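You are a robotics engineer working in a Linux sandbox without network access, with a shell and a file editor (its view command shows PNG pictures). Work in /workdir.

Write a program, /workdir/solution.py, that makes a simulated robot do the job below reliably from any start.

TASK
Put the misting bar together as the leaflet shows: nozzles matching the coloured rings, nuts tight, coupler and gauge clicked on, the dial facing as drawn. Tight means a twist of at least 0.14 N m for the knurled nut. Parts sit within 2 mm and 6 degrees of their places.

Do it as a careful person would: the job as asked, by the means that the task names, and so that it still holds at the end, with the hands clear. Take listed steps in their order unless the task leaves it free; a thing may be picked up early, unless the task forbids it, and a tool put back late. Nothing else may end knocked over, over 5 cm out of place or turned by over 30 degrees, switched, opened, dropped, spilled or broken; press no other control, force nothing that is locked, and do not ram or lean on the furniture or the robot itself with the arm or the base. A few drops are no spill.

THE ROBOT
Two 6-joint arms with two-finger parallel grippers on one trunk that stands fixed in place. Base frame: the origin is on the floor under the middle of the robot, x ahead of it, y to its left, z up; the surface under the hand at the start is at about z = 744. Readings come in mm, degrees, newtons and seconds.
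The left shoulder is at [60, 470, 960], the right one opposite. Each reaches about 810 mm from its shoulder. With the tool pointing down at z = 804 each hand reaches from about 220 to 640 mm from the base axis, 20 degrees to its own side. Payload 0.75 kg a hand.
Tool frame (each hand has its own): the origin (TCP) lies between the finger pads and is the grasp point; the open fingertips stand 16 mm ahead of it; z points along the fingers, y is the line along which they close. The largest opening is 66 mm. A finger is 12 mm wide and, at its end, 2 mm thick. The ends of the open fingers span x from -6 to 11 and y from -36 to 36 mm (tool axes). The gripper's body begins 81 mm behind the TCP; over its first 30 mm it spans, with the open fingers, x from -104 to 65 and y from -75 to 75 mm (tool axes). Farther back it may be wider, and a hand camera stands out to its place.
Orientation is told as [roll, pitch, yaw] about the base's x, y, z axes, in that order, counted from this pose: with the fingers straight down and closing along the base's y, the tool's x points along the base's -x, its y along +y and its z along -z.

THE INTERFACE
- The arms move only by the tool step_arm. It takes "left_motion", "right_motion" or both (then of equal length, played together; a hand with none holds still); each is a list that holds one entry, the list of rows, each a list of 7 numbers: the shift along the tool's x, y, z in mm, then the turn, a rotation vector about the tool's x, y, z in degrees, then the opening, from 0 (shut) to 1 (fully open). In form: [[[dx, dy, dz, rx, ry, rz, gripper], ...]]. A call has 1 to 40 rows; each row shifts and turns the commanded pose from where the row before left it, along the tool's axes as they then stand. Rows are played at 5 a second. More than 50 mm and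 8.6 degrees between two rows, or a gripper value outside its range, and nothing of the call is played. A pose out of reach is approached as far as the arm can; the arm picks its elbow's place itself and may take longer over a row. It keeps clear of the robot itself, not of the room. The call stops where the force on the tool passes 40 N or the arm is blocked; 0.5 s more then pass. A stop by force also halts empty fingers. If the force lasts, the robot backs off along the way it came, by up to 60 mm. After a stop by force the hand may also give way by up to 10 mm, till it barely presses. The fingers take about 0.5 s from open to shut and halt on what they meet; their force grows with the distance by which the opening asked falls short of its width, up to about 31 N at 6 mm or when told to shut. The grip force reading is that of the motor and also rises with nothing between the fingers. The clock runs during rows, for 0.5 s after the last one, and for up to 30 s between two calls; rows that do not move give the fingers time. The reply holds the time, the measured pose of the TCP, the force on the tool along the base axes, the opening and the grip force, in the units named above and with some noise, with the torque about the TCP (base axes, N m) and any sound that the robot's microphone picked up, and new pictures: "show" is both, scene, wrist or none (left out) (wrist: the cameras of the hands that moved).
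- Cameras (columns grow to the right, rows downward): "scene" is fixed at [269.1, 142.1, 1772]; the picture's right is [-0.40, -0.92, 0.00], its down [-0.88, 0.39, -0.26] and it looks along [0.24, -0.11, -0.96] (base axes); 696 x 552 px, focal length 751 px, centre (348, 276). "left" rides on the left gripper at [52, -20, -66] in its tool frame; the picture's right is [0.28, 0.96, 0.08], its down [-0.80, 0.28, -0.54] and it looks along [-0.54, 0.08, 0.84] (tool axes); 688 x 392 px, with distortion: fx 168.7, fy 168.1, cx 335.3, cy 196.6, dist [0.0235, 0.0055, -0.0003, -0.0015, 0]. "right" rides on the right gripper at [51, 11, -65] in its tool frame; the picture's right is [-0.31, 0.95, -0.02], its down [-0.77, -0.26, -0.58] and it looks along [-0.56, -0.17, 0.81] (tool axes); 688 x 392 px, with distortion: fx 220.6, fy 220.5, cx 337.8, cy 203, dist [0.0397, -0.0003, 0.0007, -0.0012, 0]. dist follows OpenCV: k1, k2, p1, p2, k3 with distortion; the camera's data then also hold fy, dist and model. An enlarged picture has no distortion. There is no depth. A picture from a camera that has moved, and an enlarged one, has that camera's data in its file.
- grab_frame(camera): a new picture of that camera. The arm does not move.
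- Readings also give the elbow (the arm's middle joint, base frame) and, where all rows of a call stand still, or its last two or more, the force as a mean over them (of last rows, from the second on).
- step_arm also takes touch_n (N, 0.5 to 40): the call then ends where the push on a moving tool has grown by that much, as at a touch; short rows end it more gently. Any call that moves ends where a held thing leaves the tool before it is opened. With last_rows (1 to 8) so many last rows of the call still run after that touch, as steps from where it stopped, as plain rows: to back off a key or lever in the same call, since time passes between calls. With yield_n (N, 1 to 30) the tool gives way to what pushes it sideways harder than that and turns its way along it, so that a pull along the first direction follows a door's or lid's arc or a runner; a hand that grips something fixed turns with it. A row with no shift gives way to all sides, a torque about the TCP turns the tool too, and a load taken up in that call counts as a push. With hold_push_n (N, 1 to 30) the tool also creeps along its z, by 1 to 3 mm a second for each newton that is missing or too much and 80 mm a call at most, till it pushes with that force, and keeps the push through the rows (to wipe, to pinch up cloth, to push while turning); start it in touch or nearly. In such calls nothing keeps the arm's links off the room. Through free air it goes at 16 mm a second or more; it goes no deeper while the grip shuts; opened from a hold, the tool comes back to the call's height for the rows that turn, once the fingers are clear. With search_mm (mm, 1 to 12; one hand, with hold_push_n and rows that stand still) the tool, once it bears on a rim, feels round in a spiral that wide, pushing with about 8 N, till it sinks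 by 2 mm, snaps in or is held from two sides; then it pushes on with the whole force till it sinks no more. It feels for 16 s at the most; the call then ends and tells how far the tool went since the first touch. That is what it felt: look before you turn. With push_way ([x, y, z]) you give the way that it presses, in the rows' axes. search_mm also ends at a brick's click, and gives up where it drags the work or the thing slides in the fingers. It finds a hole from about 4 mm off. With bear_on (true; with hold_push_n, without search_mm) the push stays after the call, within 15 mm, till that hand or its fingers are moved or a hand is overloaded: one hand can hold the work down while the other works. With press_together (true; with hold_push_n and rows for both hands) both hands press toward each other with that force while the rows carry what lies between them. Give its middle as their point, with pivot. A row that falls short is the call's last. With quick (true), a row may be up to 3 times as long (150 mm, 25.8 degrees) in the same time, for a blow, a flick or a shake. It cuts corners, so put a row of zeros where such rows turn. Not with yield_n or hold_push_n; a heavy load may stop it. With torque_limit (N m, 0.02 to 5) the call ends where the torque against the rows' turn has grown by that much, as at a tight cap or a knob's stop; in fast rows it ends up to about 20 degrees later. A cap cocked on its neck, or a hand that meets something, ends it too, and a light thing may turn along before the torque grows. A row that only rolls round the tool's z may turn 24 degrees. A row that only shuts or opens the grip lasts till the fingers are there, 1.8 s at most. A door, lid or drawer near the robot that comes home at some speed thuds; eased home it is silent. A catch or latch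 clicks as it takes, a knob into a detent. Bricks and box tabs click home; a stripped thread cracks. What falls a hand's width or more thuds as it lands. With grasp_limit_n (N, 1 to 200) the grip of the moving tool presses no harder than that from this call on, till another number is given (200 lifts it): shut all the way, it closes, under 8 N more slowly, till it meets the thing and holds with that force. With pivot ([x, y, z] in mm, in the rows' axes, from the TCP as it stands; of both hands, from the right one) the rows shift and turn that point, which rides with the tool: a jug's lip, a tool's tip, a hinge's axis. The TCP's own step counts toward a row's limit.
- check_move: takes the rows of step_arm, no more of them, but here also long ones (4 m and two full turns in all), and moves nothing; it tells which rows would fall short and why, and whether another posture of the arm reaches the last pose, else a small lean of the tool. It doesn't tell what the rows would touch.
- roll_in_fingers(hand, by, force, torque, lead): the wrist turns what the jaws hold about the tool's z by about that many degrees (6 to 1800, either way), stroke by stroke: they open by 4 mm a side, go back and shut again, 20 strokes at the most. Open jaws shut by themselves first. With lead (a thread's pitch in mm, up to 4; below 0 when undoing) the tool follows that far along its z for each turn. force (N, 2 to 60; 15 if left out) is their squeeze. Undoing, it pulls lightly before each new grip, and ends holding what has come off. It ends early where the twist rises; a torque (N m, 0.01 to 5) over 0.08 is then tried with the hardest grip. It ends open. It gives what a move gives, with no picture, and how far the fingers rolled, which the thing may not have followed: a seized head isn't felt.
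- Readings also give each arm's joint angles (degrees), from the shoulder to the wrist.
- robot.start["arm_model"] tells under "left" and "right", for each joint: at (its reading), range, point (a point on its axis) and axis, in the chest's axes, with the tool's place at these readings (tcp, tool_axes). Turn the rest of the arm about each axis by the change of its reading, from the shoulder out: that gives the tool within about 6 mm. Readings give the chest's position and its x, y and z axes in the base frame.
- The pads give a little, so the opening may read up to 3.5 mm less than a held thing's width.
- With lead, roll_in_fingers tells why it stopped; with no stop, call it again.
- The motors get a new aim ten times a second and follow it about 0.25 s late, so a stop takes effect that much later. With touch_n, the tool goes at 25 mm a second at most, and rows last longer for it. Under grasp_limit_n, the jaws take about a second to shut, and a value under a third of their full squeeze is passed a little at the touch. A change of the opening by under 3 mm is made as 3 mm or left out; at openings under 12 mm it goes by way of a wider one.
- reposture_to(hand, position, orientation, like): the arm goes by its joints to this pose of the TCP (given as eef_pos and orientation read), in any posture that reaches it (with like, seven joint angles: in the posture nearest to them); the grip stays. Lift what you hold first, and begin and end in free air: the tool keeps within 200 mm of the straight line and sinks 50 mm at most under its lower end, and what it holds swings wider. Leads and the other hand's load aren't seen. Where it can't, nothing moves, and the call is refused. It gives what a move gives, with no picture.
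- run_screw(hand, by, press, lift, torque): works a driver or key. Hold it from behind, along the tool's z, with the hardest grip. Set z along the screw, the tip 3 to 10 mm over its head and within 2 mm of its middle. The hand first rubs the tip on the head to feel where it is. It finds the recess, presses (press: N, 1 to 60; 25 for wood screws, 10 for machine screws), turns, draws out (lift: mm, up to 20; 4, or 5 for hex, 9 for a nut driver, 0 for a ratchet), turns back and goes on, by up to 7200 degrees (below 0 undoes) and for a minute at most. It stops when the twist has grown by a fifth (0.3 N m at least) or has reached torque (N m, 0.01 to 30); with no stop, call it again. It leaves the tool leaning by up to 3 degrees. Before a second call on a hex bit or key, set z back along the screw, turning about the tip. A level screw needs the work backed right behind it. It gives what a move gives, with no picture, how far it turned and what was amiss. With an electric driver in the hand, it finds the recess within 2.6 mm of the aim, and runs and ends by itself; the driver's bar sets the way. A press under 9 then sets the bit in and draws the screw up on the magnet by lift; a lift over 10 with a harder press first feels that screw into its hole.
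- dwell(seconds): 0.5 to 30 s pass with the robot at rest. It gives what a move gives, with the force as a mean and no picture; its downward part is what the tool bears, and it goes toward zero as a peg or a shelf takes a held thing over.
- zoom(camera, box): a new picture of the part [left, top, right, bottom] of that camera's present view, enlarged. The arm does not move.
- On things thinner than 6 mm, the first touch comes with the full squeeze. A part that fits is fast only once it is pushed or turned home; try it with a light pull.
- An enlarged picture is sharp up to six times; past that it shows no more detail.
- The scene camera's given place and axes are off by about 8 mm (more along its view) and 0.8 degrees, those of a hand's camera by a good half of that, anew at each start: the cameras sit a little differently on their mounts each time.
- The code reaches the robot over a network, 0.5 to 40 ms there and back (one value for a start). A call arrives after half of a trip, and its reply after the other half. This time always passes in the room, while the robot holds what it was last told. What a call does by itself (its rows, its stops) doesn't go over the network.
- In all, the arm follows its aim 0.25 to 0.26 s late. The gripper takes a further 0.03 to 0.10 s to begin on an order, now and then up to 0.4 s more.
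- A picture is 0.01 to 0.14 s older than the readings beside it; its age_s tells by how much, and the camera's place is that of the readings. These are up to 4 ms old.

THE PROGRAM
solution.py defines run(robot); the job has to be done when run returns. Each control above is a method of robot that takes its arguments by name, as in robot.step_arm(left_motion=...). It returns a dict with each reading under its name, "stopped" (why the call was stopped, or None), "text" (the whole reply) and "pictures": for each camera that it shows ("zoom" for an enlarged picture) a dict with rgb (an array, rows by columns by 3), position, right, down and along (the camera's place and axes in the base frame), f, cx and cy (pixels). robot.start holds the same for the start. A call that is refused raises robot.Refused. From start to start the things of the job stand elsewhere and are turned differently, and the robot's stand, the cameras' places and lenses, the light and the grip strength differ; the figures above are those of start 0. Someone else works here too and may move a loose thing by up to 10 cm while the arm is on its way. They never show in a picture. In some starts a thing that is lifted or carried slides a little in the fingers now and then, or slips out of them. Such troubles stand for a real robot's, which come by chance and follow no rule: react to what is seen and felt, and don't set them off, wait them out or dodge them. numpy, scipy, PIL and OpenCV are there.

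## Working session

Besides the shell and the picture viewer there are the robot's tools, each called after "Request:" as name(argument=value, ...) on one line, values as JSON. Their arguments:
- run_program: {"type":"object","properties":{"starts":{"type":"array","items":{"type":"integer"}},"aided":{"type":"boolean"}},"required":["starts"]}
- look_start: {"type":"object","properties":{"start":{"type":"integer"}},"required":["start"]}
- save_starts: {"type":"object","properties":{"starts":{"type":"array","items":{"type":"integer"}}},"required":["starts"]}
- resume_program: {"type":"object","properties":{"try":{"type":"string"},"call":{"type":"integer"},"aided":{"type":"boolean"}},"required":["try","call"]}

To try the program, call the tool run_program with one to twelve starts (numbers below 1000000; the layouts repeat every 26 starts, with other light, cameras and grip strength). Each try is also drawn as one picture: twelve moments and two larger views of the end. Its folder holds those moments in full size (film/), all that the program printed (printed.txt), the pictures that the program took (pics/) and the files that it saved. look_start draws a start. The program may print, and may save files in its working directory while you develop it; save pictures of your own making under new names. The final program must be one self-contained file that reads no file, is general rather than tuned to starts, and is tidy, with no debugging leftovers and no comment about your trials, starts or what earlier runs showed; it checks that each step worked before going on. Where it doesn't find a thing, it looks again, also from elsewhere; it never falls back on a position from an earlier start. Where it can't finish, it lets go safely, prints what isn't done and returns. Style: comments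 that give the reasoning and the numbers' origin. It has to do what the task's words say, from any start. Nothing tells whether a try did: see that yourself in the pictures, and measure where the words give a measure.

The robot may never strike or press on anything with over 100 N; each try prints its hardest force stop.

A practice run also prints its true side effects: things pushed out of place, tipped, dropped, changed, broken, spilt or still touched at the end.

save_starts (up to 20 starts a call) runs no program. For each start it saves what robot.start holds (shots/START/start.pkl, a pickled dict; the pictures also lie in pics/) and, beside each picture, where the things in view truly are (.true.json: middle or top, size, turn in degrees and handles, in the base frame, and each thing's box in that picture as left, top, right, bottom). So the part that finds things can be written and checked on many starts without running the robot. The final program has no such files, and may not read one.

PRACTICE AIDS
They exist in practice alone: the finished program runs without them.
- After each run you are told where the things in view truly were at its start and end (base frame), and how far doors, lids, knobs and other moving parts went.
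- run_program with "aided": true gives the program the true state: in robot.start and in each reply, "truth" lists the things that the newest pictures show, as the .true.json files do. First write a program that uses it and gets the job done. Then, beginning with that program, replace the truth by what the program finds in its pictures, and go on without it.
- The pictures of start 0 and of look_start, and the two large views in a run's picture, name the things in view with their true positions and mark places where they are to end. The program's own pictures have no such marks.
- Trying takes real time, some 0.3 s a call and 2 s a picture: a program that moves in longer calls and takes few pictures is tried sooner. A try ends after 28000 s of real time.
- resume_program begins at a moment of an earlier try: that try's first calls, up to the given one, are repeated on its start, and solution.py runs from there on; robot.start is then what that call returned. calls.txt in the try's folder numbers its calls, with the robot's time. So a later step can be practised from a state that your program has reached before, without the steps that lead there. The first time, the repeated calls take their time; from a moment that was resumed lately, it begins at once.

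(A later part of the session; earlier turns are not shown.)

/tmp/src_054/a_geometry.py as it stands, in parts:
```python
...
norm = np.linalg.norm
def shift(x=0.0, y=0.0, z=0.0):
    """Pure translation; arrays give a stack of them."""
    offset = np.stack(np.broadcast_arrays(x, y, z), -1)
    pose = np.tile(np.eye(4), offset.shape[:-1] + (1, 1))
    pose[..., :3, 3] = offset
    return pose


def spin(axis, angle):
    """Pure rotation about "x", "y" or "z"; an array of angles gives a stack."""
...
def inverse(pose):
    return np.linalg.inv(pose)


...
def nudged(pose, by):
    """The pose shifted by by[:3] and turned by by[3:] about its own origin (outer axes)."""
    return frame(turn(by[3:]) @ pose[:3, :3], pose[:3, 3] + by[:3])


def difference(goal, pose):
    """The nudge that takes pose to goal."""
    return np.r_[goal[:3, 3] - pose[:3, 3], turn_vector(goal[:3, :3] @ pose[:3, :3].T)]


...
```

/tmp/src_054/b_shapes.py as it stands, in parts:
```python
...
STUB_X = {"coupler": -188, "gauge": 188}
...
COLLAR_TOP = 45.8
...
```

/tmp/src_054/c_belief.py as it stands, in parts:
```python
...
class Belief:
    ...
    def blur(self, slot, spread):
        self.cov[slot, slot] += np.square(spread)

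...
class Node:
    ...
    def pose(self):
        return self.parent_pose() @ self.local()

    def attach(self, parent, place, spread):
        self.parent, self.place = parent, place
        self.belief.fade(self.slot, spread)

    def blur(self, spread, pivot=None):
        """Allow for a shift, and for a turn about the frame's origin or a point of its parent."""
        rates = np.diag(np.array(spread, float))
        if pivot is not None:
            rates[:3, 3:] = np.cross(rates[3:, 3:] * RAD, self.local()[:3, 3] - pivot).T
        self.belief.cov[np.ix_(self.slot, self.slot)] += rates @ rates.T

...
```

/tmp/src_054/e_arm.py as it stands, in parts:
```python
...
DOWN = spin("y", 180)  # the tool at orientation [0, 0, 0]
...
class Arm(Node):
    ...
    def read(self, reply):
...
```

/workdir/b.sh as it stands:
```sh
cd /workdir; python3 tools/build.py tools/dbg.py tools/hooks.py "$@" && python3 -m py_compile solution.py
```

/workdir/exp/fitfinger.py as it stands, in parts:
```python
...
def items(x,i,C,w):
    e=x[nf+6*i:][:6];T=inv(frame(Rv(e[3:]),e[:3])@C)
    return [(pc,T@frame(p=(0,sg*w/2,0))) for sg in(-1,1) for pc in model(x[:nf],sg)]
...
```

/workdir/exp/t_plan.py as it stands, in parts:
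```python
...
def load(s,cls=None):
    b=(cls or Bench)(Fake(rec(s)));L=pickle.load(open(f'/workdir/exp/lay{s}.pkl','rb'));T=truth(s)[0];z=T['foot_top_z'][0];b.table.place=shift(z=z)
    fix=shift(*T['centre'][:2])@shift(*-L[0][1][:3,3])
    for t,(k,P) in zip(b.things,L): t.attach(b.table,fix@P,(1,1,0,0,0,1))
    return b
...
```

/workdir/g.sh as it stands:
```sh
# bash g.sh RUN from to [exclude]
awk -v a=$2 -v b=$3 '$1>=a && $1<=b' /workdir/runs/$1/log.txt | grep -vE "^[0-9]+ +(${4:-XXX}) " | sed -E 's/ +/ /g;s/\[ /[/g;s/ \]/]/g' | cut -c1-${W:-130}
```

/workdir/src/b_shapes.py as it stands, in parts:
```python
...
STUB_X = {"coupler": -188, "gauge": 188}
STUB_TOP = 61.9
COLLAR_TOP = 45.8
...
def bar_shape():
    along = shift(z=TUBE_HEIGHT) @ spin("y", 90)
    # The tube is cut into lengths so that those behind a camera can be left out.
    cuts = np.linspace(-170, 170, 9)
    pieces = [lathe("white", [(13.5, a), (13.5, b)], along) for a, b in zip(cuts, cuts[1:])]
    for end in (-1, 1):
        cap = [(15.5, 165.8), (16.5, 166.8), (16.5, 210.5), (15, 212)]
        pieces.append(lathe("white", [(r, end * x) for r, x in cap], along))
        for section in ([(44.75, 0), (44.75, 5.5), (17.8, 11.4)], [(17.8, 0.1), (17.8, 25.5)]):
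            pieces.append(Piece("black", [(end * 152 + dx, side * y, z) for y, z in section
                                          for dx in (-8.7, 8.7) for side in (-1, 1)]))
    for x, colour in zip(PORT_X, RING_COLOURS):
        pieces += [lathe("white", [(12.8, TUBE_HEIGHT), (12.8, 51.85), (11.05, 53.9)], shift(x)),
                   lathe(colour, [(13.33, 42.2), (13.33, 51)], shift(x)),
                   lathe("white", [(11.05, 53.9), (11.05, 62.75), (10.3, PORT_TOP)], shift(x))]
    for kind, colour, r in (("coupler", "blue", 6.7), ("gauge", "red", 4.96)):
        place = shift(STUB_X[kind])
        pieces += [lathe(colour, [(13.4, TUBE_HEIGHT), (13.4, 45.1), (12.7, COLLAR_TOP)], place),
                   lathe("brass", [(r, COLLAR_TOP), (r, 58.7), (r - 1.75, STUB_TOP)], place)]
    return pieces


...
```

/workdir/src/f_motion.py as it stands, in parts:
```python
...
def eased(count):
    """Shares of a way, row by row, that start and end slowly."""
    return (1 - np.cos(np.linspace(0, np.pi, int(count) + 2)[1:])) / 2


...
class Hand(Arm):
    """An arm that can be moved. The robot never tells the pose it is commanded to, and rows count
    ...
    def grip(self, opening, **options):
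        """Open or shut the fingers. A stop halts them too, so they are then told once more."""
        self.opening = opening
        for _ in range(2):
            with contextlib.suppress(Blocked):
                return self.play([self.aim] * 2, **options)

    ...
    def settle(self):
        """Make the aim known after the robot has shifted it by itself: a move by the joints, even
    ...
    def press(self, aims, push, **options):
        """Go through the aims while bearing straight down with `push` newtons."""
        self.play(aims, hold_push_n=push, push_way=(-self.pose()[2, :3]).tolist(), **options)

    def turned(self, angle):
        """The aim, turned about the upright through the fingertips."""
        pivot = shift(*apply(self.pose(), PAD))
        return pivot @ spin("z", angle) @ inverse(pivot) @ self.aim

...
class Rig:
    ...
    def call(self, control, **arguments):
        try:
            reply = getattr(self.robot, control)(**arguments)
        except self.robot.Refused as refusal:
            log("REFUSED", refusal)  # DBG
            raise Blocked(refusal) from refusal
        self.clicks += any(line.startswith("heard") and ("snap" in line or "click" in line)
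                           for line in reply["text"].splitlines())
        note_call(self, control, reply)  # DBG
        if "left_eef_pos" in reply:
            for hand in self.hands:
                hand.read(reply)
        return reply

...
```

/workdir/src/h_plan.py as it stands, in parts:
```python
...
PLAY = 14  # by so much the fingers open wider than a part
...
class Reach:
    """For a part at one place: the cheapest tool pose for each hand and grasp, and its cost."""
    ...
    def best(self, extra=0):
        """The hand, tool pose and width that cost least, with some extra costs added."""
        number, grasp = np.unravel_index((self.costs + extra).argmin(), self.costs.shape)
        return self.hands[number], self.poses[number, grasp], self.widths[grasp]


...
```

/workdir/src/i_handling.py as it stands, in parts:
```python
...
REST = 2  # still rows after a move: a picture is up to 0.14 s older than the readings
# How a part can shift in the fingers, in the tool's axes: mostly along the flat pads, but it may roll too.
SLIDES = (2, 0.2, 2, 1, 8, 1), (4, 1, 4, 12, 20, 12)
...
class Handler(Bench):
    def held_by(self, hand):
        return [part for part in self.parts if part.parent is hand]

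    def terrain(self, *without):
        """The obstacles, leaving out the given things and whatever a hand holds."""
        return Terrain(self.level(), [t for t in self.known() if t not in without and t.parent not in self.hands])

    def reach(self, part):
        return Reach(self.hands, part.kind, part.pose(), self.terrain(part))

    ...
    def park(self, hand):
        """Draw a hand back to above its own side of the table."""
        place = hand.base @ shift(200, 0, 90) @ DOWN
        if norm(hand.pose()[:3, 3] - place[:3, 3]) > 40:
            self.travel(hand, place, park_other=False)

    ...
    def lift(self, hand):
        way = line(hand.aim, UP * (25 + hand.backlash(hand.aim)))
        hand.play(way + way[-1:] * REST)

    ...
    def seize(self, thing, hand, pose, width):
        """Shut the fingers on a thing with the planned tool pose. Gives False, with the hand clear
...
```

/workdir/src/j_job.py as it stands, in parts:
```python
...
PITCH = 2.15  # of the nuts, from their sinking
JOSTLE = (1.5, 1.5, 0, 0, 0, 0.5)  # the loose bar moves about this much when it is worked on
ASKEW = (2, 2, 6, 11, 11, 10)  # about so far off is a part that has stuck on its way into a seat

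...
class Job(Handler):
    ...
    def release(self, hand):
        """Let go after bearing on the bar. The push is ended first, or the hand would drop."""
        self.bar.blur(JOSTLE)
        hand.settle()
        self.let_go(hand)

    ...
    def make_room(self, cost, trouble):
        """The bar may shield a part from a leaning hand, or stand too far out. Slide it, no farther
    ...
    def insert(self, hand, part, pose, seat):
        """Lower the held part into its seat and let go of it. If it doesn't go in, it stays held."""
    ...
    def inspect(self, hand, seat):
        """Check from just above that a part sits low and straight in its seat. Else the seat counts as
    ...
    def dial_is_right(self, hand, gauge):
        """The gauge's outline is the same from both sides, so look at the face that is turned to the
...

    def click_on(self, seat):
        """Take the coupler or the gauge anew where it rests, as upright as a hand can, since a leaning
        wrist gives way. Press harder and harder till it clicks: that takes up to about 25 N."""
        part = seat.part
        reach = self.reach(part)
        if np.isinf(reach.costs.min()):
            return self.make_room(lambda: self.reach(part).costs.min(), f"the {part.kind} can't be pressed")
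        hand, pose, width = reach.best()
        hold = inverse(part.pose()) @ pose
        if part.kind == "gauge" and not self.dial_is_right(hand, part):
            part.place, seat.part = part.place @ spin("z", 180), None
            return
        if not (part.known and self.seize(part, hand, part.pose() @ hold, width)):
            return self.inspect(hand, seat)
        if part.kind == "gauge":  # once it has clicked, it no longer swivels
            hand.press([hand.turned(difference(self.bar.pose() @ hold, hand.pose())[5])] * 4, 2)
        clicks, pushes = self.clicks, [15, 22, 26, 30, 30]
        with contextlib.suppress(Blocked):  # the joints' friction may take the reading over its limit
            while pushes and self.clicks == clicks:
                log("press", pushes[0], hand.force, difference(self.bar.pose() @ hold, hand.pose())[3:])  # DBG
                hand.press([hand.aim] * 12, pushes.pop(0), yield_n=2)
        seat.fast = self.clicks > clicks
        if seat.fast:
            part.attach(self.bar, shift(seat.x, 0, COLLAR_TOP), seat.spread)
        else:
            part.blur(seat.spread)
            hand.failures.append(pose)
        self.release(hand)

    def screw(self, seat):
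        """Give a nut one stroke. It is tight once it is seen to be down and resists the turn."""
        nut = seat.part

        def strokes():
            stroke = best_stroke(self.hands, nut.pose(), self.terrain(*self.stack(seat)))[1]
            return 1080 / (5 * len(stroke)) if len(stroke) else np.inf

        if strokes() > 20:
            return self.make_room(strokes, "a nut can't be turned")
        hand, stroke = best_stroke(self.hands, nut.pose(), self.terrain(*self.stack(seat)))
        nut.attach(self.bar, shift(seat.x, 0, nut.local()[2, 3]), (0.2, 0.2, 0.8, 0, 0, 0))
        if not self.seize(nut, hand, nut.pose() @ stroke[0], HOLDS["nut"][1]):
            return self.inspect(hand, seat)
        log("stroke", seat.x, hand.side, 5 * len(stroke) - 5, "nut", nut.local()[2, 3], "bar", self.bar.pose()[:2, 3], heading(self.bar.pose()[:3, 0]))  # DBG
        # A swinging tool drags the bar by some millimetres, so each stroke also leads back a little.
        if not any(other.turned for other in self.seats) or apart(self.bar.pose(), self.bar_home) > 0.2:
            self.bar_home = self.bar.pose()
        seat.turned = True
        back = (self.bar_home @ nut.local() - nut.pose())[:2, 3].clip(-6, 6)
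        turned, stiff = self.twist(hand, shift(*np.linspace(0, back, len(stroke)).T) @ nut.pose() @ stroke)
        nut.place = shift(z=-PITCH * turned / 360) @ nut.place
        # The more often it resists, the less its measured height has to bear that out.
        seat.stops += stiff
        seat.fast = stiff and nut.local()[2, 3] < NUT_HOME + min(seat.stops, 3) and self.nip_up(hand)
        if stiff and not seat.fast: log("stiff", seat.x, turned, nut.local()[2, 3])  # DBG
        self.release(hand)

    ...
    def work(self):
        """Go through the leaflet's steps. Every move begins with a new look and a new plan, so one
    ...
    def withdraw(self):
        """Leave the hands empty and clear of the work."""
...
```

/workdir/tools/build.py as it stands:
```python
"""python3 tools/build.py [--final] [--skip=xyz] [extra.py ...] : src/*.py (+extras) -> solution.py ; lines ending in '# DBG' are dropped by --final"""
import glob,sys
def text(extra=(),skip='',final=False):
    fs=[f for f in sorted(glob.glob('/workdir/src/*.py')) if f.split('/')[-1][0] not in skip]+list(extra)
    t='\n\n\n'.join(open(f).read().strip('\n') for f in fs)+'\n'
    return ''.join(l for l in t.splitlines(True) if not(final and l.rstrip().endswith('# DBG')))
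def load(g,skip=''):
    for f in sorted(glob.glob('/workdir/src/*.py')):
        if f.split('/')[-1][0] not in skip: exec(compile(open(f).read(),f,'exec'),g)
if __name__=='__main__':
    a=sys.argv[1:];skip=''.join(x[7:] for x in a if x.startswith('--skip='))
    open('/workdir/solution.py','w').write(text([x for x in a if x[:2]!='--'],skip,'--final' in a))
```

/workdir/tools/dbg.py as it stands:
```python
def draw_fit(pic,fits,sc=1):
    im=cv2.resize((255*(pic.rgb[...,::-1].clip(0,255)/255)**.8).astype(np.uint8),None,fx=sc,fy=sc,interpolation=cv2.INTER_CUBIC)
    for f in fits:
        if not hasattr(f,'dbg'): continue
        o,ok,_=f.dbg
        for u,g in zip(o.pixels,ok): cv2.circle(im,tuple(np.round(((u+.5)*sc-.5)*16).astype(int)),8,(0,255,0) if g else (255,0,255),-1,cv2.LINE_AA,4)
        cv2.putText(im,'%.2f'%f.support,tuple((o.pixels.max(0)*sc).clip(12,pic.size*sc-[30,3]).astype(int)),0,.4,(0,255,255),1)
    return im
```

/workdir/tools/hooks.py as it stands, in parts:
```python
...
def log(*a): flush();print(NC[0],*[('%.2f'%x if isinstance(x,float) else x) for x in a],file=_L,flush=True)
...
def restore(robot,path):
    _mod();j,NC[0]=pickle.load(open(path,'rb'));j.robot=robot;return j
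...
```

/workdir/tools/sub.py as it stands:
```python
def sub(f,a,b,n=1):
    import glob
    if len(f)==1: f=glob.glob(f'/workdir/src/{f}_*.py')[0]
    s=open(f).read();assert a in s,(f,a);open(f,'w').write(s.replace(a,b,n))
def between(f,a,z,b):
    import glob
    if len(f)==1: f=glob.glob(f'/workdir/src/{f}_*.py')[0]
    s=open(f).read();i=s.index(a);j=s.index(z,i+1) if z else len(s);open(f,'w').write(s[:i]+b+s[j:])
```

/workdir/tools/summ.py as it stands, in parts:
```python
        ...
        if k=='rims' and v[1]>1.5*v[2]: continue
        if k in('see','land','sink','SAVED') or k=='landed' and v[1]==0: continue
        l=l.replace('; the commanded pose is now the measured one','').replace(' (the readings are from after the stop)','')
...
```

View /workdir/v/a.png

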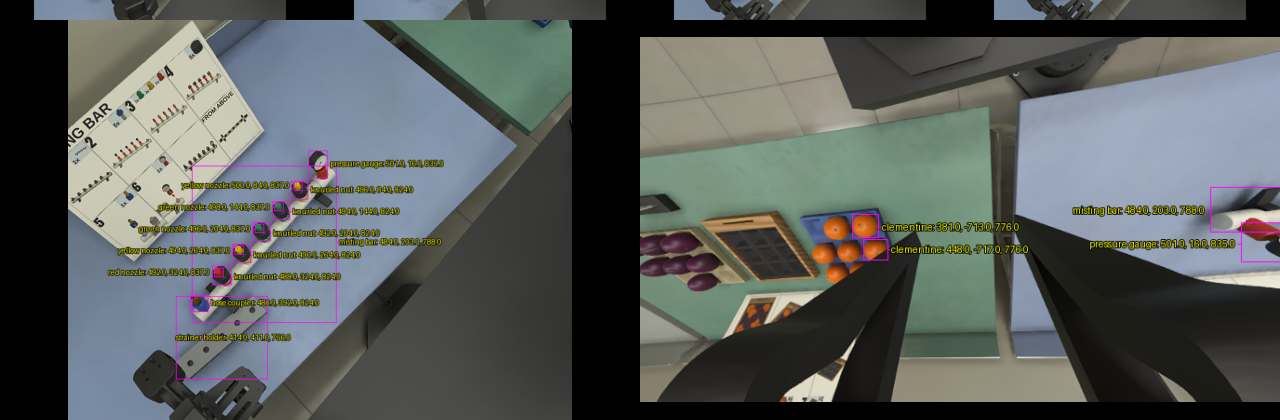

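```bash
cd /workdir && sed -i "s/'see','land','sink','SAVED'/'see','land','sink','draw','SAVED'/" tools/summ.py; W=130 bash g.sh 057_start62 812 832 | grep -v " see\| land " | cut -c1-110; cat > exp/x16.py <<'E'
def run(robot):
    j=restore(robot,SRC)
    for h in j.hands: h.read(robot.start);h.aim=h.reading.copy()
    hand=min(j.hands,key=lambda h:h.reading[2,3]);hand.opening=0;start=hand.pose()
    def show(tag):
        t=robot.grab_frame(camera='scene')['truth']
        t=t['things'] if isinstance(t,dict) else t
        print(tag,difference(hand.pose(),start),hand.force,(10*hand.torque),j.clicks,[(x['middle'],x.get('turn',x.get('turn_deg'))) for x in t if x['name'] in('misting bar','pressure gauge','hose coupler')])
    print(hand.side,hand.joints,hand.pose()[:3,2]);show('start')
    pushes=[15,22,26,30,30]
    with contextlib.suppress(Blocked):
        while pushes and j.clicks==CL:
            p=pushes.pop(0)
            by=difference(start,hand.pose())*(0,0,0,1,1,1)*FB
            hand.press([nudged(hand.aim,by*s) for s in eased(11)],p,**OPT);show(p)
    hand.settle();show('settled')
    hand.grip(hand.width+1+PLAY);show('open')
    j.lift(hand);show('lifted')
E
cat > exp/cfg.py <<'E'
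SRC='/workdir/runs/057_start62/p33.pkl';CL=1;FB=0;OPT=dict(yield_n=2)
E
bash b.sh exp/cfg.py exp/x16.py; python3 -c "
import json,glob;f=glob.glob('shots/1/pics/*scene*.true.json')[0];t=json.load(open(f));print(type(t),str(t)[:300])"
```

```text
812 seated True [0.3 -0.1 -0. -0. -0.1 0.]
812 SAVED p33
815 dial -1.00 156.13 167.45
820 landed 0 [-0.3 -0.4 -0.3 0.1 -0. -0.4]
822 took gauge 37.30 38.80
823 press 15 [0.4 -2. 4.9] [0.5 -0.1 -0.3]
824 press 22 [-1.8 -3.4 18.] [0.3 1.4 0.2]
825 press 26 [-4.3 1.7 24.3] [0.9 2.2 -0.1]
826 press 30 [-7.6 5.4 27.4] [1.5 3.4 0.1]
827 press 30 [-4.9 -0.3 30.7] [3.1 4.5 0.4]
828 TEXT step_arm heard: snap
<class 'dict'> {'time_s': 0.0, 'things': [{'name': 'misting bar', 'centre': [521.0, 30.0, 779.0], 'size': [424.0, 90.0, 64.0], 'yaw': -91.0, 'tilt': 0, 'foot_top_z': [747.0, 811.0], 'box': [218, 191, 440, 262]}, {'name': 'strainer', 'centre': [319.0, 237.0, 765.0], 'size': [18.0, 18.0, 37.0], 'yaw': 176.0, 'tilt':
```

```bash
cd /workdir && sed -i "s/(x\['middle'\],x.get('turn',x.get('turn_deg')))/(*map(int,x['centre']),int(x['yaw']),x['tilt'])/" exp/x16.py && bash b.sh exp/cfg.py exp/x16.py
```

```text
(no output)
```

Request:
resume_program(try="057_start62", call=823, aided=true)

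```text
start 62: the program ran to its end; ended at 1784 s after 17 calls; force stops 0; side effects: none; picture: runs/058_start62/film.png
truly, at the start (base frame, mm): misting bar middle [502.0, 208.0, 778.0], turned -97.0 degrees; strainer middle [573.0, 98.0, 765.0], turned 158.0 degrees; red nozzle middle [411.0, -71.0, 756.0], turned 128.0 degrees; strainer middle [619.0, 327.0, 765.0], turned 74.0 degrees; yellow nozzle middle [450.0, -170.0, 756.0], turned 69.0 degrees; strainer middle [331.0, 328.0, 765.0], turned 169.0 degrees; green nozzle middle [394.0, 93.0, 756.0], turned 121.0 degrees; strainer middle [499.0, 518.0, 765.0], turned 32.0 degrees; green nozzle middle [382.0, 60.0, 756.0], turned 146.0 degrees; strainer middle [305.0, 258.0, 765.0], turned 143.0 degrees; yellow nozzle middle [337.0, 124.0, 756.0], turned -100.0 degrees; knurled nut middle [380.0, -177.0, 757.0], turned 16.0 degrees; knurled nut middle [596.0, 62.0, 757.0], turned -87.0 degrees; knurled nut middle [278.0, 18.0, 757.0], turned 29.0 degrees; knurled nut middle [596.0, 268.0, 757.0], turned -73.0 degrees; knurled nut middle [582.0, 407.0, 757.0], turned -84.0 degrees
truly, at the end (base frame, mm): misting bar middle [482.0, 204.0, 788.0], turned -88.0 degrees; strainer middle [493.0, 144.0, 816.0], turned 99.0 degrees; red nozzle middle [490.0, 324.0, 837.0], turned 109.0 degrees; strainer middle [495.0, 84.0, 816.0], turned -14.0 degrees; yellow nozzle middle [500.0, 84.0, 837.0], turned 153.0 degrees; strainer middle [488.0, 264.0, 816.0], turned 113.0 degrees; green nozzle middle [495.0, 204.0, 837.0], turned 5.0 degrees; green nozzle middle [498.0, 144.0, 837.0], turned 60.0 degrees; strainer middle [490.0, 204.0, 816.0], turned 61.0 degrees; yellow nozzle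 middle [493.0, 265.0, 837.0], turned 175.0 degrees; knurled nut middle [496.0, 84.0, 824.0], turned 83.0 degrees; knurled nut middle [494.0, 144.0, 824.0], turned -92.0 degrees; knurled nut middle [486.0, 324.0, 824.0], turned -54.0 degrees; knurled nut middle [491.0, 204.0, 824.0], turned -164.0 degrees; knurled nut middle [489.0, 264.0, 824.0], turned -166.0 degrees; hose coupler middle [484.0, 392.0, 824.0], turned 123.0 degrees
left [-54.9  46.8  62.6  30.   54.8 -66.8] [ 0.5 -0.1 -0.9]
start [0. 0. 0. 0. 0. 0.] [-0.6 -2.1  4.6] [2.2 1.8 0.7] 1 [(488, 208, 778, -95, 0), (503, 395, 815, 116, 0)]
15 [ 3.2 -1.5 -0.8  0.2 -1.3 -0.6] [-4.9  3.2 14.1] [2.1 0.6 0.2] 1 [(486, 208, 778, -94, 0), (500, 395, 815, 117, 0)]
22 [ 5.1 -4.6 -1.7 -0.4 -2.8 -0.3] [-1.7 -2.  25.3] [1.6 0.6 0.9] 1 [(480, 206, 780, -92, 0), (486, 393, 818, 119, 0)]
26 [ 5.5 -6.  -2.5 -0.9 -3.2 -0.3] [-3.6 -1.5 27.3] [2.3 0.5 0.9] 1 [(479, 205, 780, -91, 1), (483, 392, 820, 120, 1)]
30 [  6.1 -11.8  -5.8  -2.4  -4.2  -0.7] [-4.2  0.6 29.9] [1.6 0.2 0.9] 1 [(478, 202, 789, -91, 4), (479, 388, 839, 120, 4)]
30 [  4.3 -15.8  -9.6  -3.4  -4.7  -1. ] [-3.8 -3.8 33.2] [1.2 0.7 1.7] 2 [(477, 200, 798, -90, 7), (477, 381, 858, 121, 7)]
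settled [  4.3 -16.1  -9.9  -3.5  -4.7  -0.7] [-3.2  2.7 11.7] [-2.5 -0.3  0.9] 2 [(476, 199, 797, -90, 7), (475, 382, 857, 121, 7)]
open [  4.8 -15.6  -9.5  -3.7  -4.7   0.1] [-0.8  2.   0.2] [ 0.7 -0.2  0.4] 2 [(482, 204, 788, -88, 14), (484, 392, 824, 123, 14)]
lifted [  0.4 -12.5  23.6  -0.7  -2.5  -1.4] [-0.3  0.5 -3.5] [-1.  -0.9 -0.6] 2 [(482, 204, 788, -88, 14), (484, 392, 824, 123, 14)]
```

```bash
cd /workdir; cat > exp/cfg.py <<'E'
SRC='/workdir/runs/057_start62/p33.pkl';CL=1;FB=1;OPT=dict()
E
bash b.sh exp/cfg.py exp/x16.py
```

```text
(no output)
```

Request:
resume_program(try="057_start62", call=823, aided=true)

```text
start 62: the program ran to its end; ended at 1784 s after 17 calls; force stops 0; side effects: none; picture: runs/059_start62/film.png
truly, at the start (base frame, mm): misting bar middle [502.0, 208.0, 778.0], turned -97.0 degrees; strainer middle [573.0, 98.0, 765.0], turned 158.0 degrees; red nozzle middle [411.0, -71.0, 756.0], turned 128.0 degrees; strainer middle [619.0, 327.0, 765.0], turned 74.0 degrees; yellow nozzle middle [450.0, -170.0, 756.0], turned 69.0 degrees; strainer middle [331.0, 328.0, 765.0], turned 169.0 degrees; green nozzle middle [394.0, 93.0, 756.0], turned 121.0 degrees; strainer middle [499.0, 518.0, 765.0], turned 32.0 degrees; green nozzle middle [382.0, 60.0, 756.0], turned 146.0 degrees; strainer middle [305.0, 258.0, 765.0], turned 143.0 degrees; yellow nozzle middle [337.0, 124.0, 756.0], turned -100.0 degrees; knurled nut middle [380.0, -177.0, 757.0], turned 16.0 degrees; knurled nut middle [596.0, 62.0, 757.0], turned -87.0 degrees; knurled nut middle [278.0, 18.0, 757.0], turned 29.0 degrees; knurled nut middle [596.0, 268.0, 757.0], turned -73.0 degrees; knurled nut middle [582.0, 407.0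, 757.0], turned -84.0 degrees
truly, at the end (base frame, mm): misting bar middle [477.0, 201.0, 788.0], turned -89.0 degrees; red nozzle middle [488.0, 321.0, 837.0], turned 102.0 degrees; yellow nozzle middle [492.0, 81.0, 837.0], turned 135.0 degrees; green nozzle middle [490.0, 201.0, 837.0], turned -17.0 degrees; green nozzle middle [491.0, 141.0, 837.0], turned 52.0 degrees; yellow nozzle middle [489.0, 262.0, 837.0], turned 175.0 degrees; knurled nut middle [488.0, 81.0, 824.0], turned 82.0 degrees; knurled nut middle [487.0, 141.0, 824.0], turned -93.0 degrees; knurled nut middle [484.0, 321.0, 824.0], turned -55.0 degrees; knurled nut middle [486.0, 201.0, 824.0], turned -165.0 degrees; knurled nut middle [485.0, 261.0, 824.0], turned -168.0 degrees; hose coupler middle [483.0, 389.0, 824.0], turned 121.0 degrees; pressure gauge middle [492.0, 13.0, 835.0], turned -94.0 degrees; leaflet middle [775.0, 220.0, 879.0], turned -89.0 degrees; clementine middle [381.0, -713.0, 776.0], turned -102.0 degrees; clementine middle [448.0, -717.0, 776.0], turned -140.0 degrees
left [-54.9  46.8  62.6  30.   54.8 -66.8] [ 0.5 -0.1 -0.9]
start [0. 0. 0. 0. 0. 0.] [-0.6 -2.1  4.6] [2.2 1.8 0.7] 1 [(488, 208, 778, -95, 0), (503, 395, 815, 116, 0), (473, 21, 828, -94, 1)]
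15 [ 3.7 -1.7 -0.8 -0.4 -1.5 -0.4] [-3.6  1.1 14.7] [4.9 0.5 1.3] 1 [(485, 207, 778, -93, 0), (496, 395, 815, 118, 0), (475, 20, 828, -95, 4)]
22 [ 5.9 -4.9 -1.4 -1.1 -1.7 -0.3] [-9.6 10.  23.1] [ 3.7 -0.3  1. ] 1 [(478, 205, 778, -91, 0), (481, 393, 816, 120, 0), (477, 17, 827, -94, 4)]
26 [  6.6 -10.7  -4.3  -1.6  -0.9  -0.3] [-10.8  10.5  27.7] [1.7 0.  1.1] 1 [(475, 203, 786, -90, 3), (474, 389, 832, 121, 3), (478, 12, 826, -94, 6)]
30 [  7.2 -18.6  -9.   -1.8  -0.9  -0.6] [-11.9   8.5  31.7] [-1.5 -2.  -0.2] 1 [(475, 198, 800, -90, 8), (473, 380, 862, 122, 8), (479, 5, 823, -94, 10)]
30 [  5.5 -22.7 -12.9  -0.6  -0.2  -0.4] [-10.5   8.5  34.3] [-1.9 -1.4 -1.2] 2 [(474, 195, 808, -89, 11), (472, 373, 880, 122, 11), (477, 1, 820, -94, 11)]
settled [  5.4 -23.  -13.3  -0.7  -0.2  -0.3] [-1.4  0.2 10.7] [-2.7  0.4  0.1] 2 [(474, 195, 808, -89, 11), (470, 373, 880, 123, 11), (478, 1, 820, -94, 11)]
open [  7.2 -20.4 -12.9  -0.4  -0.1   0.2] [-2.1  4.8 -0.5] [-0.4 -0.6 -0.2] 2 [(473, 200, 788, -89, 7), (475, 387, 832, 122, 7), (481, 11, 830, -94, 7)]
lifted [  3.3 -17.9  19.3   2.4   1.9  -0.5] [-0.2  1.5 -4.2] [-1.3 -1.1 -0.7] 2 [(477, 201, 788, -89, 14), (483, 389, 824, 121, 14), (492, 13, 835, -94, 14)]
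```

```bash
cd /workdir; python3 - <<'E'
import sys;sys.path.insert(0,'tools')
from sub import *
between('j','    def click_on(self, seat):','    def screw(self, seat):','''    def click_on(self, seat):
        """Take the coupler or the gauge anew where it rests, as upright as a hand can, and press it home.
        Its stub lies beyond the bar's feet, so the other hand has to hold the far end down."""
        part, far = seat.part, self.seats[-1 if seat.kind == "coupler" else -2]
        near = int(part.pose()[1, 3] < self.bar.pose()[1, 3])
        only = np.where(np.eye(2), 0, np.inf)[..., None]  # extra costs that leave just one hand

        def reaches():
            end = self.bar.pose() @ shift(far.x, 0, COLLAR_TOP)
            return self.reach(part), Reach(self.hands, "coupler", end, self.terrain(far.part))

        def cost():
            pressing, holding = reaches()
            return pressing.costs[near].min() + holding.costs[1 - near].min()

        if np.isinf(cost()):
            return self.make_room(cost, f"the {part.kind} can't be pressed")
        if part.kind == "gauge" and not self.dial_is_right(self.hands[near], part):
            part.place, seat.part = part.place @ spin("z", 180), None
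        if not (seat.part and part.known):
            return
        pressing, holding = reaches()
        hand, pose, width = pressing.best(only[near])
        helper, rest, girth = holding.best(only[1 - near])
        hold = inverse(part.pose()) @ pose
        if self.seize(self.bar, helper, rest, girth if far.part else 2 * STUB_RADIUS[far.kind]):
            helper.press([helper.aim] * 6, 4)
            self.bar.blur(JOSTLE)
            if part.known and self.seize(part, hand, part.pose() @ hold, width):
                self.press_home(hand, seat, hold)
            else:
                self.inspect(hand, seat)
            self.release(helper)

    def press_home(self, hand, seat, hold):
        """Press harder and harder till it clicks, which takes up to about 25 N. Each time the tool is set
        straight first: the arm gives way, and a gauge no longer swivels once it has clicked."""
        straight = self.bar.pose() @ seat.place @ hold
        clicks, pushes = self.clicks, [2, 12, 18, 22, 26, 30, 30]
        with contextlib.suppress(Blocked):  # the joints' friction may take the reading over its limit
            while pushes and self.clicks == clicks:
                log("press", pushes[0], hand.force, difference(straight, hand.pose()))  # DBG
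                aim = nudged(hand.aim, difference(straight, hand.pose()) * GAIN)
                hand.press([aim] * 12, pushes.pop(0), **OPT)
        seat.fast = self.clicks > clicks
        if seat.fast:
            seat.part.attach(self.bar, shift(seat.x, 0, COLLAR_TOP), seat.spread)
        else:
            seat.part.blur(seat.spread)
            hand.failures.append(straight)
        self.release(hand)

''')
sub('b','STUB_TOP = 61.9','STUB_RADIUS = {"coupler": 6.7, "gauge": 4.96}\nSTUB_TOP = 61.9')
sub('b','''    for kind, colour, r in (("coupler", "blue", 6.7), ("gauge", "red", 4.96)):
        place = shift(STUB_X[kind])''','''    for kind, colour in (("coupler", "blue"), ("gauge", "red")):
        place, r = shift(STUB_X[kind]), STUB_RADIUS[kind]''')
sub('i','''        """Draw a hand back to above its own side of the table."""
        place = hand.base @ shift(200, 0, 90) @ DOWN
        if norm(''','''        """Draw a hand back to above its own side of the table, unless it is holding the bar."""
        place = hand.base @ shift(200, 0, 90) @ DOWN
        if (hand.opening or self.held_by(hand)) and norm(''')
E
cat > exp/x17.py <<'E'
def run(robot):
    j=restore(robot,SRC);press=Hand.press
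    def show(hand,aims,push,**o):
        press(hand,aims,push,**o)
        t=robot.grab_frame(camera='scene')['truth'];t=t['things'] if isinstance(t,dict) else t
        print(hand.side,push,hand.force,j.clicks,[(*map(int,x['centre']),int(x['yaw']),x['tilt']) for x in t if x['name'] in('misting bar','pressure gauge','hose coupler')])
    Hand.press=show
    j.work();j.withdraw()
E
cat > exp/cfg.py <<'E'
SRC='/workdir/runs/057_start62/p33.pkl';GAIN=(1,1,0,1,1,1);OPT=dict(yield_n=2)
E
bash b.sh exp/cfg.py exp/x17.py
```

```text
(no output)
```

Request:
resume_program(try="057_start62", call=812, aided=true)

```text
start 62: the program ran to its end; ended at 1838 s after 38 calls; force stops 0; side effects: none; picture: runs/060_start62/film.png
truly, at the start (base frame, mm): misting bar middle [502.0, 208.0, 778.0], turned -97.0 degrees; strainer middle [573.0, 98.0, 765.0], turned 158.0 degrees; red nozzle middle [411.0, -71.0, 756.0], turned 128.0 degrees; strainer middle [619.0, 327.0, 765.0], turned 74.0 degrees; yellow nozzle middle [450.0, -170.0, 756.0], turned 69.0 degrees; strainer middle [331.0, 328.0, 765.0], turned 169.0 degrees; green nozzle middle [394.0, 93.0, 756.0], turned 121.0 degrees; strainer middle [499.0, 518.0, 765.0], turned 32.0 degrees; green nozzle middle [382.0, 60.0, 756.0], turned 146.0 degrees; strainer middle [305.0, 258.0, 765.0], turned 143.0 degrees; yellow nozzle middle [337.0, 124.0, 756.0], turned -100.0 degrees; knurled nut middle [380.0, -177.0, 757.0], turned 16.0 degrees; knurled nut middle [596.0, 62.0, 757.0], turned -87.0 degrees; knurled nut middle [278.0, 18.0, 757.0], turned 29.0 degrees; knurled nut middle [596.0, 268.0, 757.0], turned -73.0 degrees; knurled nut middle [582.0, 407.0, 757.0], turned -84.0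 degrees
truly, at the end (base frame, mm): misting bar middle [486.0, 209.0, 778.0], turned -94.0 degrees; red nozzle middle [494.0, 328.0, 829.0], turned 92.0 degrees; yellow nozzle middle [477.0, 89.0, 829.0], turned 130.0 degrees; green nozzle middle [485.0, 208.0, 829.0], turned -17.0 degrees; green nozzle middle [481.0, 149.0, 829.0], turned 52.0 degrees; yellow nozzle middle [490.0, 268.0, 829.0], turned 172.0 degrees; knurled nut middle [477.0, 89.0, 815.0], turned 76.0 degrees; knurled nut middle [482.0, 149.0, 815.0], turned -98.0 degrees; knurled nut middle [494.0, 328.0, 815.0], turned -59.0 degrees; knurled nut middle [486.0, 209.0, 815.0], turned -171.0 degrees; knurled nut middle [490.0, 268.0, 815.0], turned -173.0 degrees; hose coupler middle [499.0, 396.0, 815.0], turned 117.0 degrees; pressure gauge middle [473.0, 21.0, 827.0], turned -94.0 degrees; strainer holder middle [418.0, 410.0, 756.0], turned -95.0 degrees; clementine middle [381.0, -713.0, 776.0], turned -102.0 degrees; clementine middle [448.0, -717.0, 776.0], turned -140.0 degrees
left 4 [-5.   1.   8.9] 1 [(487, 208, 778, -94, 0), (501, 396, 815, 117, 0), (472, 21, 828, -95, 0)]
right 2 [-1.8 -0.4  3.6] 1 [(487, 208, 778, -95, 0), (502, 396, 815, 117, 0), (473, 21, 828, -95, 2)]
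right 12 [-7.  -8.5 14. ] 1 [(487, 208, 778, -95, 0), (502, 396, 815, 117, 0), (473, 21, 827, -94, 2)]
right 18 [-5.7 -3.2 18.6] 1 [(487, 208, 778, -94, 0), (502, 396, 815, 117, 0), (473, 22, 827, -95, 3)]
right 22 [-8.  -4.5 22.8] 2 [(487, 208, 778, -94, 0), (502, 396, 815, 117, 0), (473, 21, 827, -95, 1)]
```

```bash
cd /workdir && W=110 bash g.sh 060_start62 812 999 'see|land' | head -30
```

```text
812 SAVED p33
816 dial -1.00 141.10 174.63
822 landed 0 [0.3 0.6 0.3 -0.1 -0. -0.5]
824 took bar 24.80 25.60
831 landed 0 [-0.2 -1. -4.7 -0.1 0.2 -0.]
833 took gauge 17.10 18.00
833 press 2 [-4.2 -3. 0.1] [-1.4 -2.5 -4.8 -0.4 0.7 0.2]
834 press 12 [-1.8 -0.4 3.6] [-1.3 -2.5 -4.4 -0.4 0.7 0.1]
835 press 18 [-7. -8.5 14.] [-1.7 -2.2 -3.6 -1.2 0.1 0.]
836 press 22 [-5.7 -3.2 18.6] [-2.2 -3.3 -2.9 -1.1 -0. -0.1]
837 TEXT step_arm heard: snap
```

```bash
cd /workdir && python3 - <<'E'
import sys;sys.path.insert(0,'tools')
from sub import *
between('j','    def press_home(self, hand, seat, hold):','        seat.fast = self.clicks > clicks\n        if seat.fast:\n            seat.part.attach','''    def press_home(self, hand, seat, hold):
        """Press harder and harder till it clicks, which takes up to about 25 N, and make up for the arm
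        giving way. The heading is set first, since a gauge that has clicked no longer swivels."""
        hand.press([hand.turned(difference(self.bar.pose() @ hold, hand.pose())[5])] * 4, 2)
        straight, clicks, pushes = hand.pose(), self.clicks, [12, 18, 22, 26, 30, 30]
        with contextlib.suppress(Blocked):  # the joints' friction may take the reading over its limit
            while pushes and self.clicks == clicks:
                log("press", pushes[0], hand.force, difference(straight, hand.pose()))  # DBG
                aim = nudged(hand.aim, difference(straight, hand.pose()) * (1, 1, 0, 1, 1, 1))
                hand.press([aim] * 12, pushes.pop(0), yield_n=2)
''')
sub('j','JOSTLE = (1.5, 1.5, 0, 0, 0, 0.5)  # the loose bar moves about this much when it is worked on\n','')
sub('i','# How a part can shift','JOSTLE = np.array([1.5, 1.5, 0, 0, 0, 0.5])  # the loose bar moves about this much when it is worked on\n# How a part can shift')
sub('i','''            for hand in self.hands:
                for part in self.held_by(hand):
                    hand.grip(0)''','''            if self.bar.known:
                self.bar.blur(3 * JOSTLE)
            for hand in self.hands:
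                for part in self.held_by(hand):
                    hand.grip(0)''')
import json,glob,numpy as np
for n in range(26):
    f=glob.glob(f'shots/{n}/pics/*scene*.true.json')
    t=[x for x in json.load(open(f[0]))['things'] if x['name']=='misting bar'][0]
    c=np.array(t['centre'][:2]);d=188*np.array([np.cos(np.radians(t['yaw'])),np.sin(np.radians(t['yaw']))]);d*=np.sign(d[1])
    print(n,int(np.hypot(*(c+d-(60,470)))),int(np.hypot(*(c-d-(60,-470)))),end=' | ')
E
cat src/c_belief.py | sed -n 40,91p; cat exp/notight.py exp/drop.py
```

```text
0 549 562 | 1 528 553 | 2 658 523 | 3 528 504 | 4 567 529 | 5 506 495 | 6 599 448 | 7 489 542 | 8 571 531 | 9 535 562 | 10 469 645 | 11 611 465 | 12 495 636 | 13 587 504 | 14 485 542 | 15 529 688 | 16 468 531 | 17 500 589 | 18 537 554 | 19 579 547 | 20 523 561 | 21 535 567 | 22 447 594 | 23 487 795 | 24 525 687 | 25 473 547 | 
    def __init__(self, belief, parent, place, spread):
        self.belief, self.parent, self.place = belief, parent, place
        self.slot = belief.add(spread)

    def parent_pose(self):
        return self.parent.pose() if self.parent else np.eye(4)

    def local(self):
        return nudged(self.place, self.belief.mean[self.slot])

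    def pose(self):
        return self.parent_pose() @ self.local()

    def attach(self, parent, place, spread):
        self.parent, self.place = parent, place
        self.belief.fade(self.slot, spread)

    def blur(self, spread, pivot=None):
        """Allow for a shift, and for a turn about the frame's origin or a point of its parent."""
        rates = np.diag(np.array(spread, float))
        if pivot is not None:
            rates[:3, 3:] = np.cross(rates[3:, 3:] * RAD, self.local()[:3, 3] - pivot).T
        self.belief.cov[np.ix_(self.slot, self.slot)] += rates @ rates.T

    def jacobian(self):
        """How the frame moves with each quantity: speed at the base origin, then turn rate."""
        rates = self.parent.jacobian() if self.parent else np.zeros((6, len(self.belief.mean)))
        outer = self.parent_pose()
        axes, origin = outer[:3, :3], apply(outer, self.local()[:3, 3])
        rates[:3, self.slot[:3]] += axes
        rates[:, self.slot[3:]] += np.r_[np.cross(origin, axes.T).T, axes] * RAD
        return rates


class Thing(Node):
    """A thing rides on the table, a hand or the bar; it has no parent while its place is unknown."""

    def __init__(self, belief, kind, parent=None, spread=(0,) * 6):
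        super().__init__(belief, parent, np.eye(4), spread)
        self.kind = kind

    @property
    def known(self):
        return self.parent.known if isinstance(self.parent, Thing) else self.parent is not None

    @property
    def pieces(self):
        return fingers_shape(self.parent.width) if self.kind == "fingers" else SHAPES[self.kind]

    def corners(self):
        return apply(self.pose(), np.concatenate([piece.corners for piece in self.pieces]))
def _skip(self,seat): seat.fast=True
Job.screw=_skip
_take=Job.take;_CNT=collections.Counter();_RNG=[]
DROPS={'strainer':(2,),'nozzle':(2,5),'nut':(2,5),'coupler':(1,),'gauge':(1,)}
def _t(self,part,hand,pose,width):
    if not _RNG: _RNG.append(np.random.default_rng(int(self.level()*1000)))
    ok=_take(self,part,hand,pose,width);k=part.kind.split()[-1];_CNT[k]+=ok
    if ok and _CNT[k] in DROPS[k]:
        r=_RNG[0];by=(self.bar.pose()[:3,3]-hand.pose()[:3,3])*r.uniform(.1,.6);by[2]=r.uniform(10,50)
        g=shift(*by)@hand.pose()
        if np.isfinite(pose_costs(hand,(shift(z=-15)@g)[None],50,self.terrain()))[0]: self.travel(hand,g)
        else: hand.nudge(UP*30)
        hand.nudge(np.r_[0,0,5,r.normal(size=2)*14,0],20)
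        log('DROP',part.kind,part.pose()[:3,3]);hand.grip(hand.width+8);raise Blocked('test drop')
    return ok
Job.take=_t
```

Request:
save_starts(starts=[49,75,101,127])

```text
shots/49: start.pkl, pics/000_scene.true.json, pics/000_right.true.json, pics/000_left.true.json
shots/75: start.pkl, pics/000_scene.true.json, pics/000_right.true.json, pics/000_left.true.json
shots/101: start.pkl, pics/000_scene.true.json, pics/000_right.true.json, pics/000_left.true.json
shots/127: start.pkl, pics/000_scene.true.json, pics/000_right.true.json, pics/000_left.true.json
```

```bash
cd /workdir && python3 - <<'E'
import json,glob,numpy as np
for n in list(range(26))+[49,75,101,127]:
    T={}
    for f in glob.glob(f'shots/{n}/pics/*.true.json'):
        for x in json.load(open(f))['things']:
            if any(k in x['name'] for k in('nut','nozzle','coupler','gauge','bar')) or x['name']=='strainer': T[tuple(x['centre'])]=x['name']
    D=sorted((int(np.hypot(c[0]-60,abs(c[1])-470)),k.split()[-1],c) for c,k in T.items())[::-1]
    print(n,D[0][:2],end=' ')
    if n%26==23: print('\n ',D[:3],[c for c,k in T.items() if 'bar' in k])
E
```

```text
0 (689, 'strainer') 1 (663, 'nozzle') 2 (721, 'strainer') 3 (647, 'strainer') 4 (658, 'nut') 5 (593, 'strainer') 6 (657, 'strainer') 7 (713, 'nozzle') 8 (729, 'nut') 9 (701, 'strainer') 10 (673, 'nut') 11 (662, 'strainer') 12 (720, 'nut') 13 (643, 'bar') 14 (655, 'nut') 15 (616, 'bar') 16 (699, 'strainer') 17 (629, 'strainer') 18 (697, 'nut') 19 (654, 'bar') 20 (709, 'nozzle') 21 (669, 'strainer') 22 (642, 'strainer') 23 (783, 'nut') 
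  [(783, 'nut', (701.0, 19.0, 759.0)), (649, 'strainer', (703.0, 559.0, 767.0)), (641, 'nut', (536.0, 40.0, 759.0))] [(547.0, 345.0, 780.0)]
24 (620, 'nut') 25 (642, 'nozzle') 49 (690, 'strainer') 
  [(690, 'strainer', (587.0, 24.0, 760.0)), (646, 'nut', (661.0, -233.0, 752.0)), (623, 'strainer', (662.0, 307.0, 760.0))] [(506.0, 93.0, 774.0)]
75 (783, 'nut') 
  [(783, 'nut', (701.0, 19.0, 743.0)), (649, 'strainer', (703.0, 559.0, 751.0)), (641, 'nut', (536.0, 40.0, 743.0))] [(547.0, 345.0, 764.0)]
101 (690, 'strainer') 
  [(690, 'strainer', (587.0, 24.0, 764.0)), (646, 'nut', (661.0, -233.0, 756.0)), (623, 'strainer', (662.0, 307.0, 764.0))] [(506.0, 93.0, 778.0)]
127 (685, 'nut') 
  [(685, 'nut', (657.0, -133.0, 748.0)), (627, 'strainer', (584.0, 124.0, 756.0)), (601, 'strainer', (658.0, 407.0, 756.0))] [(502.0, 193.0, 769.0)]
```

Request:
save_starts(starts=[1040,1041,1042,1043,1044,1045,1046,1047,1048,1049,1050,1051,1052,1053,1054,1055,1056,1057,1058,1059])

```text
shots/1040: start.pkl, pics/000_scene.true.json, pics/000_right.true.json, pics/000_left.true.json
shots/1041: start.pkl, pics/000_scene.true.json, pics/000_right.true.json, pics/000_left.true.json
shots/1042: start.pkl, pics/000_scene.true.json, pics/000_right.true.json, pics/000_left.true.json
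shots/1043: start.pkl, pics/000_scene.true.json, pics/000_right.true.json, pics/000_left.true.json
shots/1044: start.pkl, pics/000_scene.true.json, pics/000_right.true.json, pics/000_left.true.json
shots/1045: start.pkl, pics/000_scene.true.json, pics/000_right.true.json, pics/000_left.true.json
shots/1046: start.pkl, pics/000_scene.true.json, pics/000_right.true.json, pics/000_left.true.json
shots/1047: start.pkl, pics/000_scene.true.json, pics/000_right.true.json, pics/000_left.true.json
shots/1048: start.pkl, pics/000_scene.true.json, pics/000_right.true.json, pics/000_left.true.json
shots/1049: start.pkl, pics/000_scene.true.json, pics/000_right.true.json, pics/000_left.true.json
shots/1050: start.pkl, pics/000_scene.true.json, pics/000_right.true.json, pics/000_left.true.json
shots/1051: start.pkl, pics/000_scene.true.json, pics/000_right.true.json, pics/000_left.true.json
shots/1052: start.pkl, pics/000_scene.true.json, pics/000_right.true.json, pics/000_left.true.json
shots/1053: start.pkl, pics/000_scene.true.json, pics/000_right.true.json, pics/000_left.true.json
shots/1054: start.pkl, pics/000_scene.true.json, pics/000_right.true.json, pics/000_left.true.json
shots/1055: start.pkl, pics/000_scene.true.json, pics/000_right.true.json, pics/000_left.true.json
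shots/1056: start.pkl, pics/000_scene.true.json, pics/000_right.true.json, pics/000_left.true.json
shots/1057: start.pkl, pics/000_scene.true.json, pics/000_right.true.json, pics/000_left.true.json
shots/1058: start.pkl, pics/000_scene.true.json, pics/000_right.true.json, pics/000_left.true.json
shots/1059: start.pkl, pics/000_scene.true.json, pics/000_right.true.json, pics/000_left.true.json
```

Request:
save_starts(starts=[1060,1061,1062,1063,1064,1065,1066,1067,1068,1069,1070,1071,1072,1073,1074,1075,1076,1077,1078,1079])

```text
shots/1060: start.pkl, pics/000_scene.true.json, pics/000_right.true.json, pics/000_left.true.json
shots/1061: start.pkl, pics/000_scene.true.json, pics/000_right.true.json, pics/000_left.true.json
shots/1062: start.pkl, pics/000_scene.true.json, pics/000_right.true.json, pics/000_left.true.json
shots/1063: start.pkl, pics/000_scene.true.json, pics/000_right.true.json, pics/000_left.true.json
shots/1064: start.pkl, pics/000_scene.true.json, pics/000_right.true.json, pics/000_left.true.json
shots/1065: start.pkl, pics/000_scene.true.json, pics/000_right.true.json, pics/000_left.true.json
shots/1066: start.pkl, pics/000_scene.true.json, pics/000_right.true.json, pics/000_left.true.json
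shots/1067: start.pkl, pics/000_scene.true.json, pics/000_right.true.json, pics/000_left.true.json
shots/1068: start.pkl, pics/000_scene.true.json, pics/000_right.true.json, pics/000_left.true.json
shots/1069: start.pkl, pics/000_scene.true.json, pics/000_right.true.json, pics/000_left.true.json
shots/1070: start.pkl, pics/000_scene.true.json, pics/000_right.true.json, pics/000_left.true.json
shots/1071: start.pkl, pics/000_scene.true.json, pics/000_right.true.json, pics/000_left.true.json
shots/1072: start.pkl, pics/000_scene.true.json, pics/000_right.true.json, pics/000_left.true.json
shots/1073: start.pkl, pics/000_scene.true.json, pics/000_right.true.json, pics/000_left.true.json
shots/1074: start.pkl, pics/000_scene.true.json, pics/000_right.true.json, pics/000_left.true.json
shots/1075: start.pkl, pics/000_scene.true.json, pics/000_right.true.json, pics/000_left.true.json
shots/1076: start.pkl, pics/000_scene.true.json, pics/000_right.true.json, pics/000_left.true.json
shots/1077: start.pkl, pics/000_scene.true.json, pics/000_right.true.json, pics/000_left.true.json
shots/1078: start.pkl, pics/000_scene.true.json, pics/000_right.true.json, pics/000_left.true.json
shots/1079: start.pkl, pics/000_scene.true.json, pics/000_right.true.json, pics/000_left.true.json
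```

Request:
save_starts(starts=[1080,1081,1082,1083,1084,1085,1086,1087,1088,1089,1090,1091,1092,1093,1094,1095,1096,1097,1098,1099])

```text
shots/1080: start.pkl, pics/000_scene.true.json, pics/000_right.true.json, pics/000_left.true.json
shots/1081: start.pkl, pics/000_scene.true.json, pics/000_right.true.json, pics/000_left.true.json
shots/1082: start.pkl, pics/000_scene.true.json, pics/000_right.true.json, pics/000_left.true.json
shots/1083: start.pkl, pics/000_scene.true.json, pics/000_right.true.json, pics/000_left.true.json
shots/1084: start.pkl, pics/000_scene.true.json, pics/000_right.true.json, pics/000_left.true.json
shots/1085: start.pkl, pics/000_scene.true.json, pics/000_right.true.json, pics/000_left.true.json
shots/1086: start.pkl, pics/000_scene.true.json, pics/000_right.true.json, pics/000_left.true.json
shots/1087: start.pkl, pics/000_scene.true.json, pics/000_right.true.json, pics/000_left.true.json
shots/1088: start.pkl, pics/000_scene.true.json, pics/000_right.true.json, pics/000_left.true.json
shots/1089: start.pkl, pics/000_scene.true.json, pics/000_right.true.json, pics/000_left.true.json
shots/1090: start.pkl, pics/000_scene.true.json, pics/000_right.true.json, pics/000_left.true.json
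shots/1091: start.pkl, pics/000_scene.true.json, pics/000_right.true.json, pics/000_left.true.json
shots/1092: start.pkl, pics/000_scene.true.json, pics/000_right.true.json, pics/000_left.true.json
shots/1093: start.pkl, pics/000_scene.true.json, pics/000_right.true.json, pics/000_left.true.json
shots/1094: start.pkl, pics/000_scene.true.json, pics/000_right.true.json, pics/000_left.true.json
shots/1095: start.pkl, pics/000_scene.true.json, pics/000_right.true.json, pics/000_left.true.json
shots/1096: start.pkl, pics/000_scene.true.json, pics/000_right.true.json, pics/000_left.true.json
shots/1097: start.pkl, pics/000_scene.true.json, pics/000_right.true.json, pics/000_left.true.json
shots/1098: start.pkl, pics/000_scene.true.json, pics/000_right.true.json, pics/000_left.true.json
shots/1099: start.pkl, pics/000_scene.true.json, pics/000_right.true.json, pics/000_left.true.json
```

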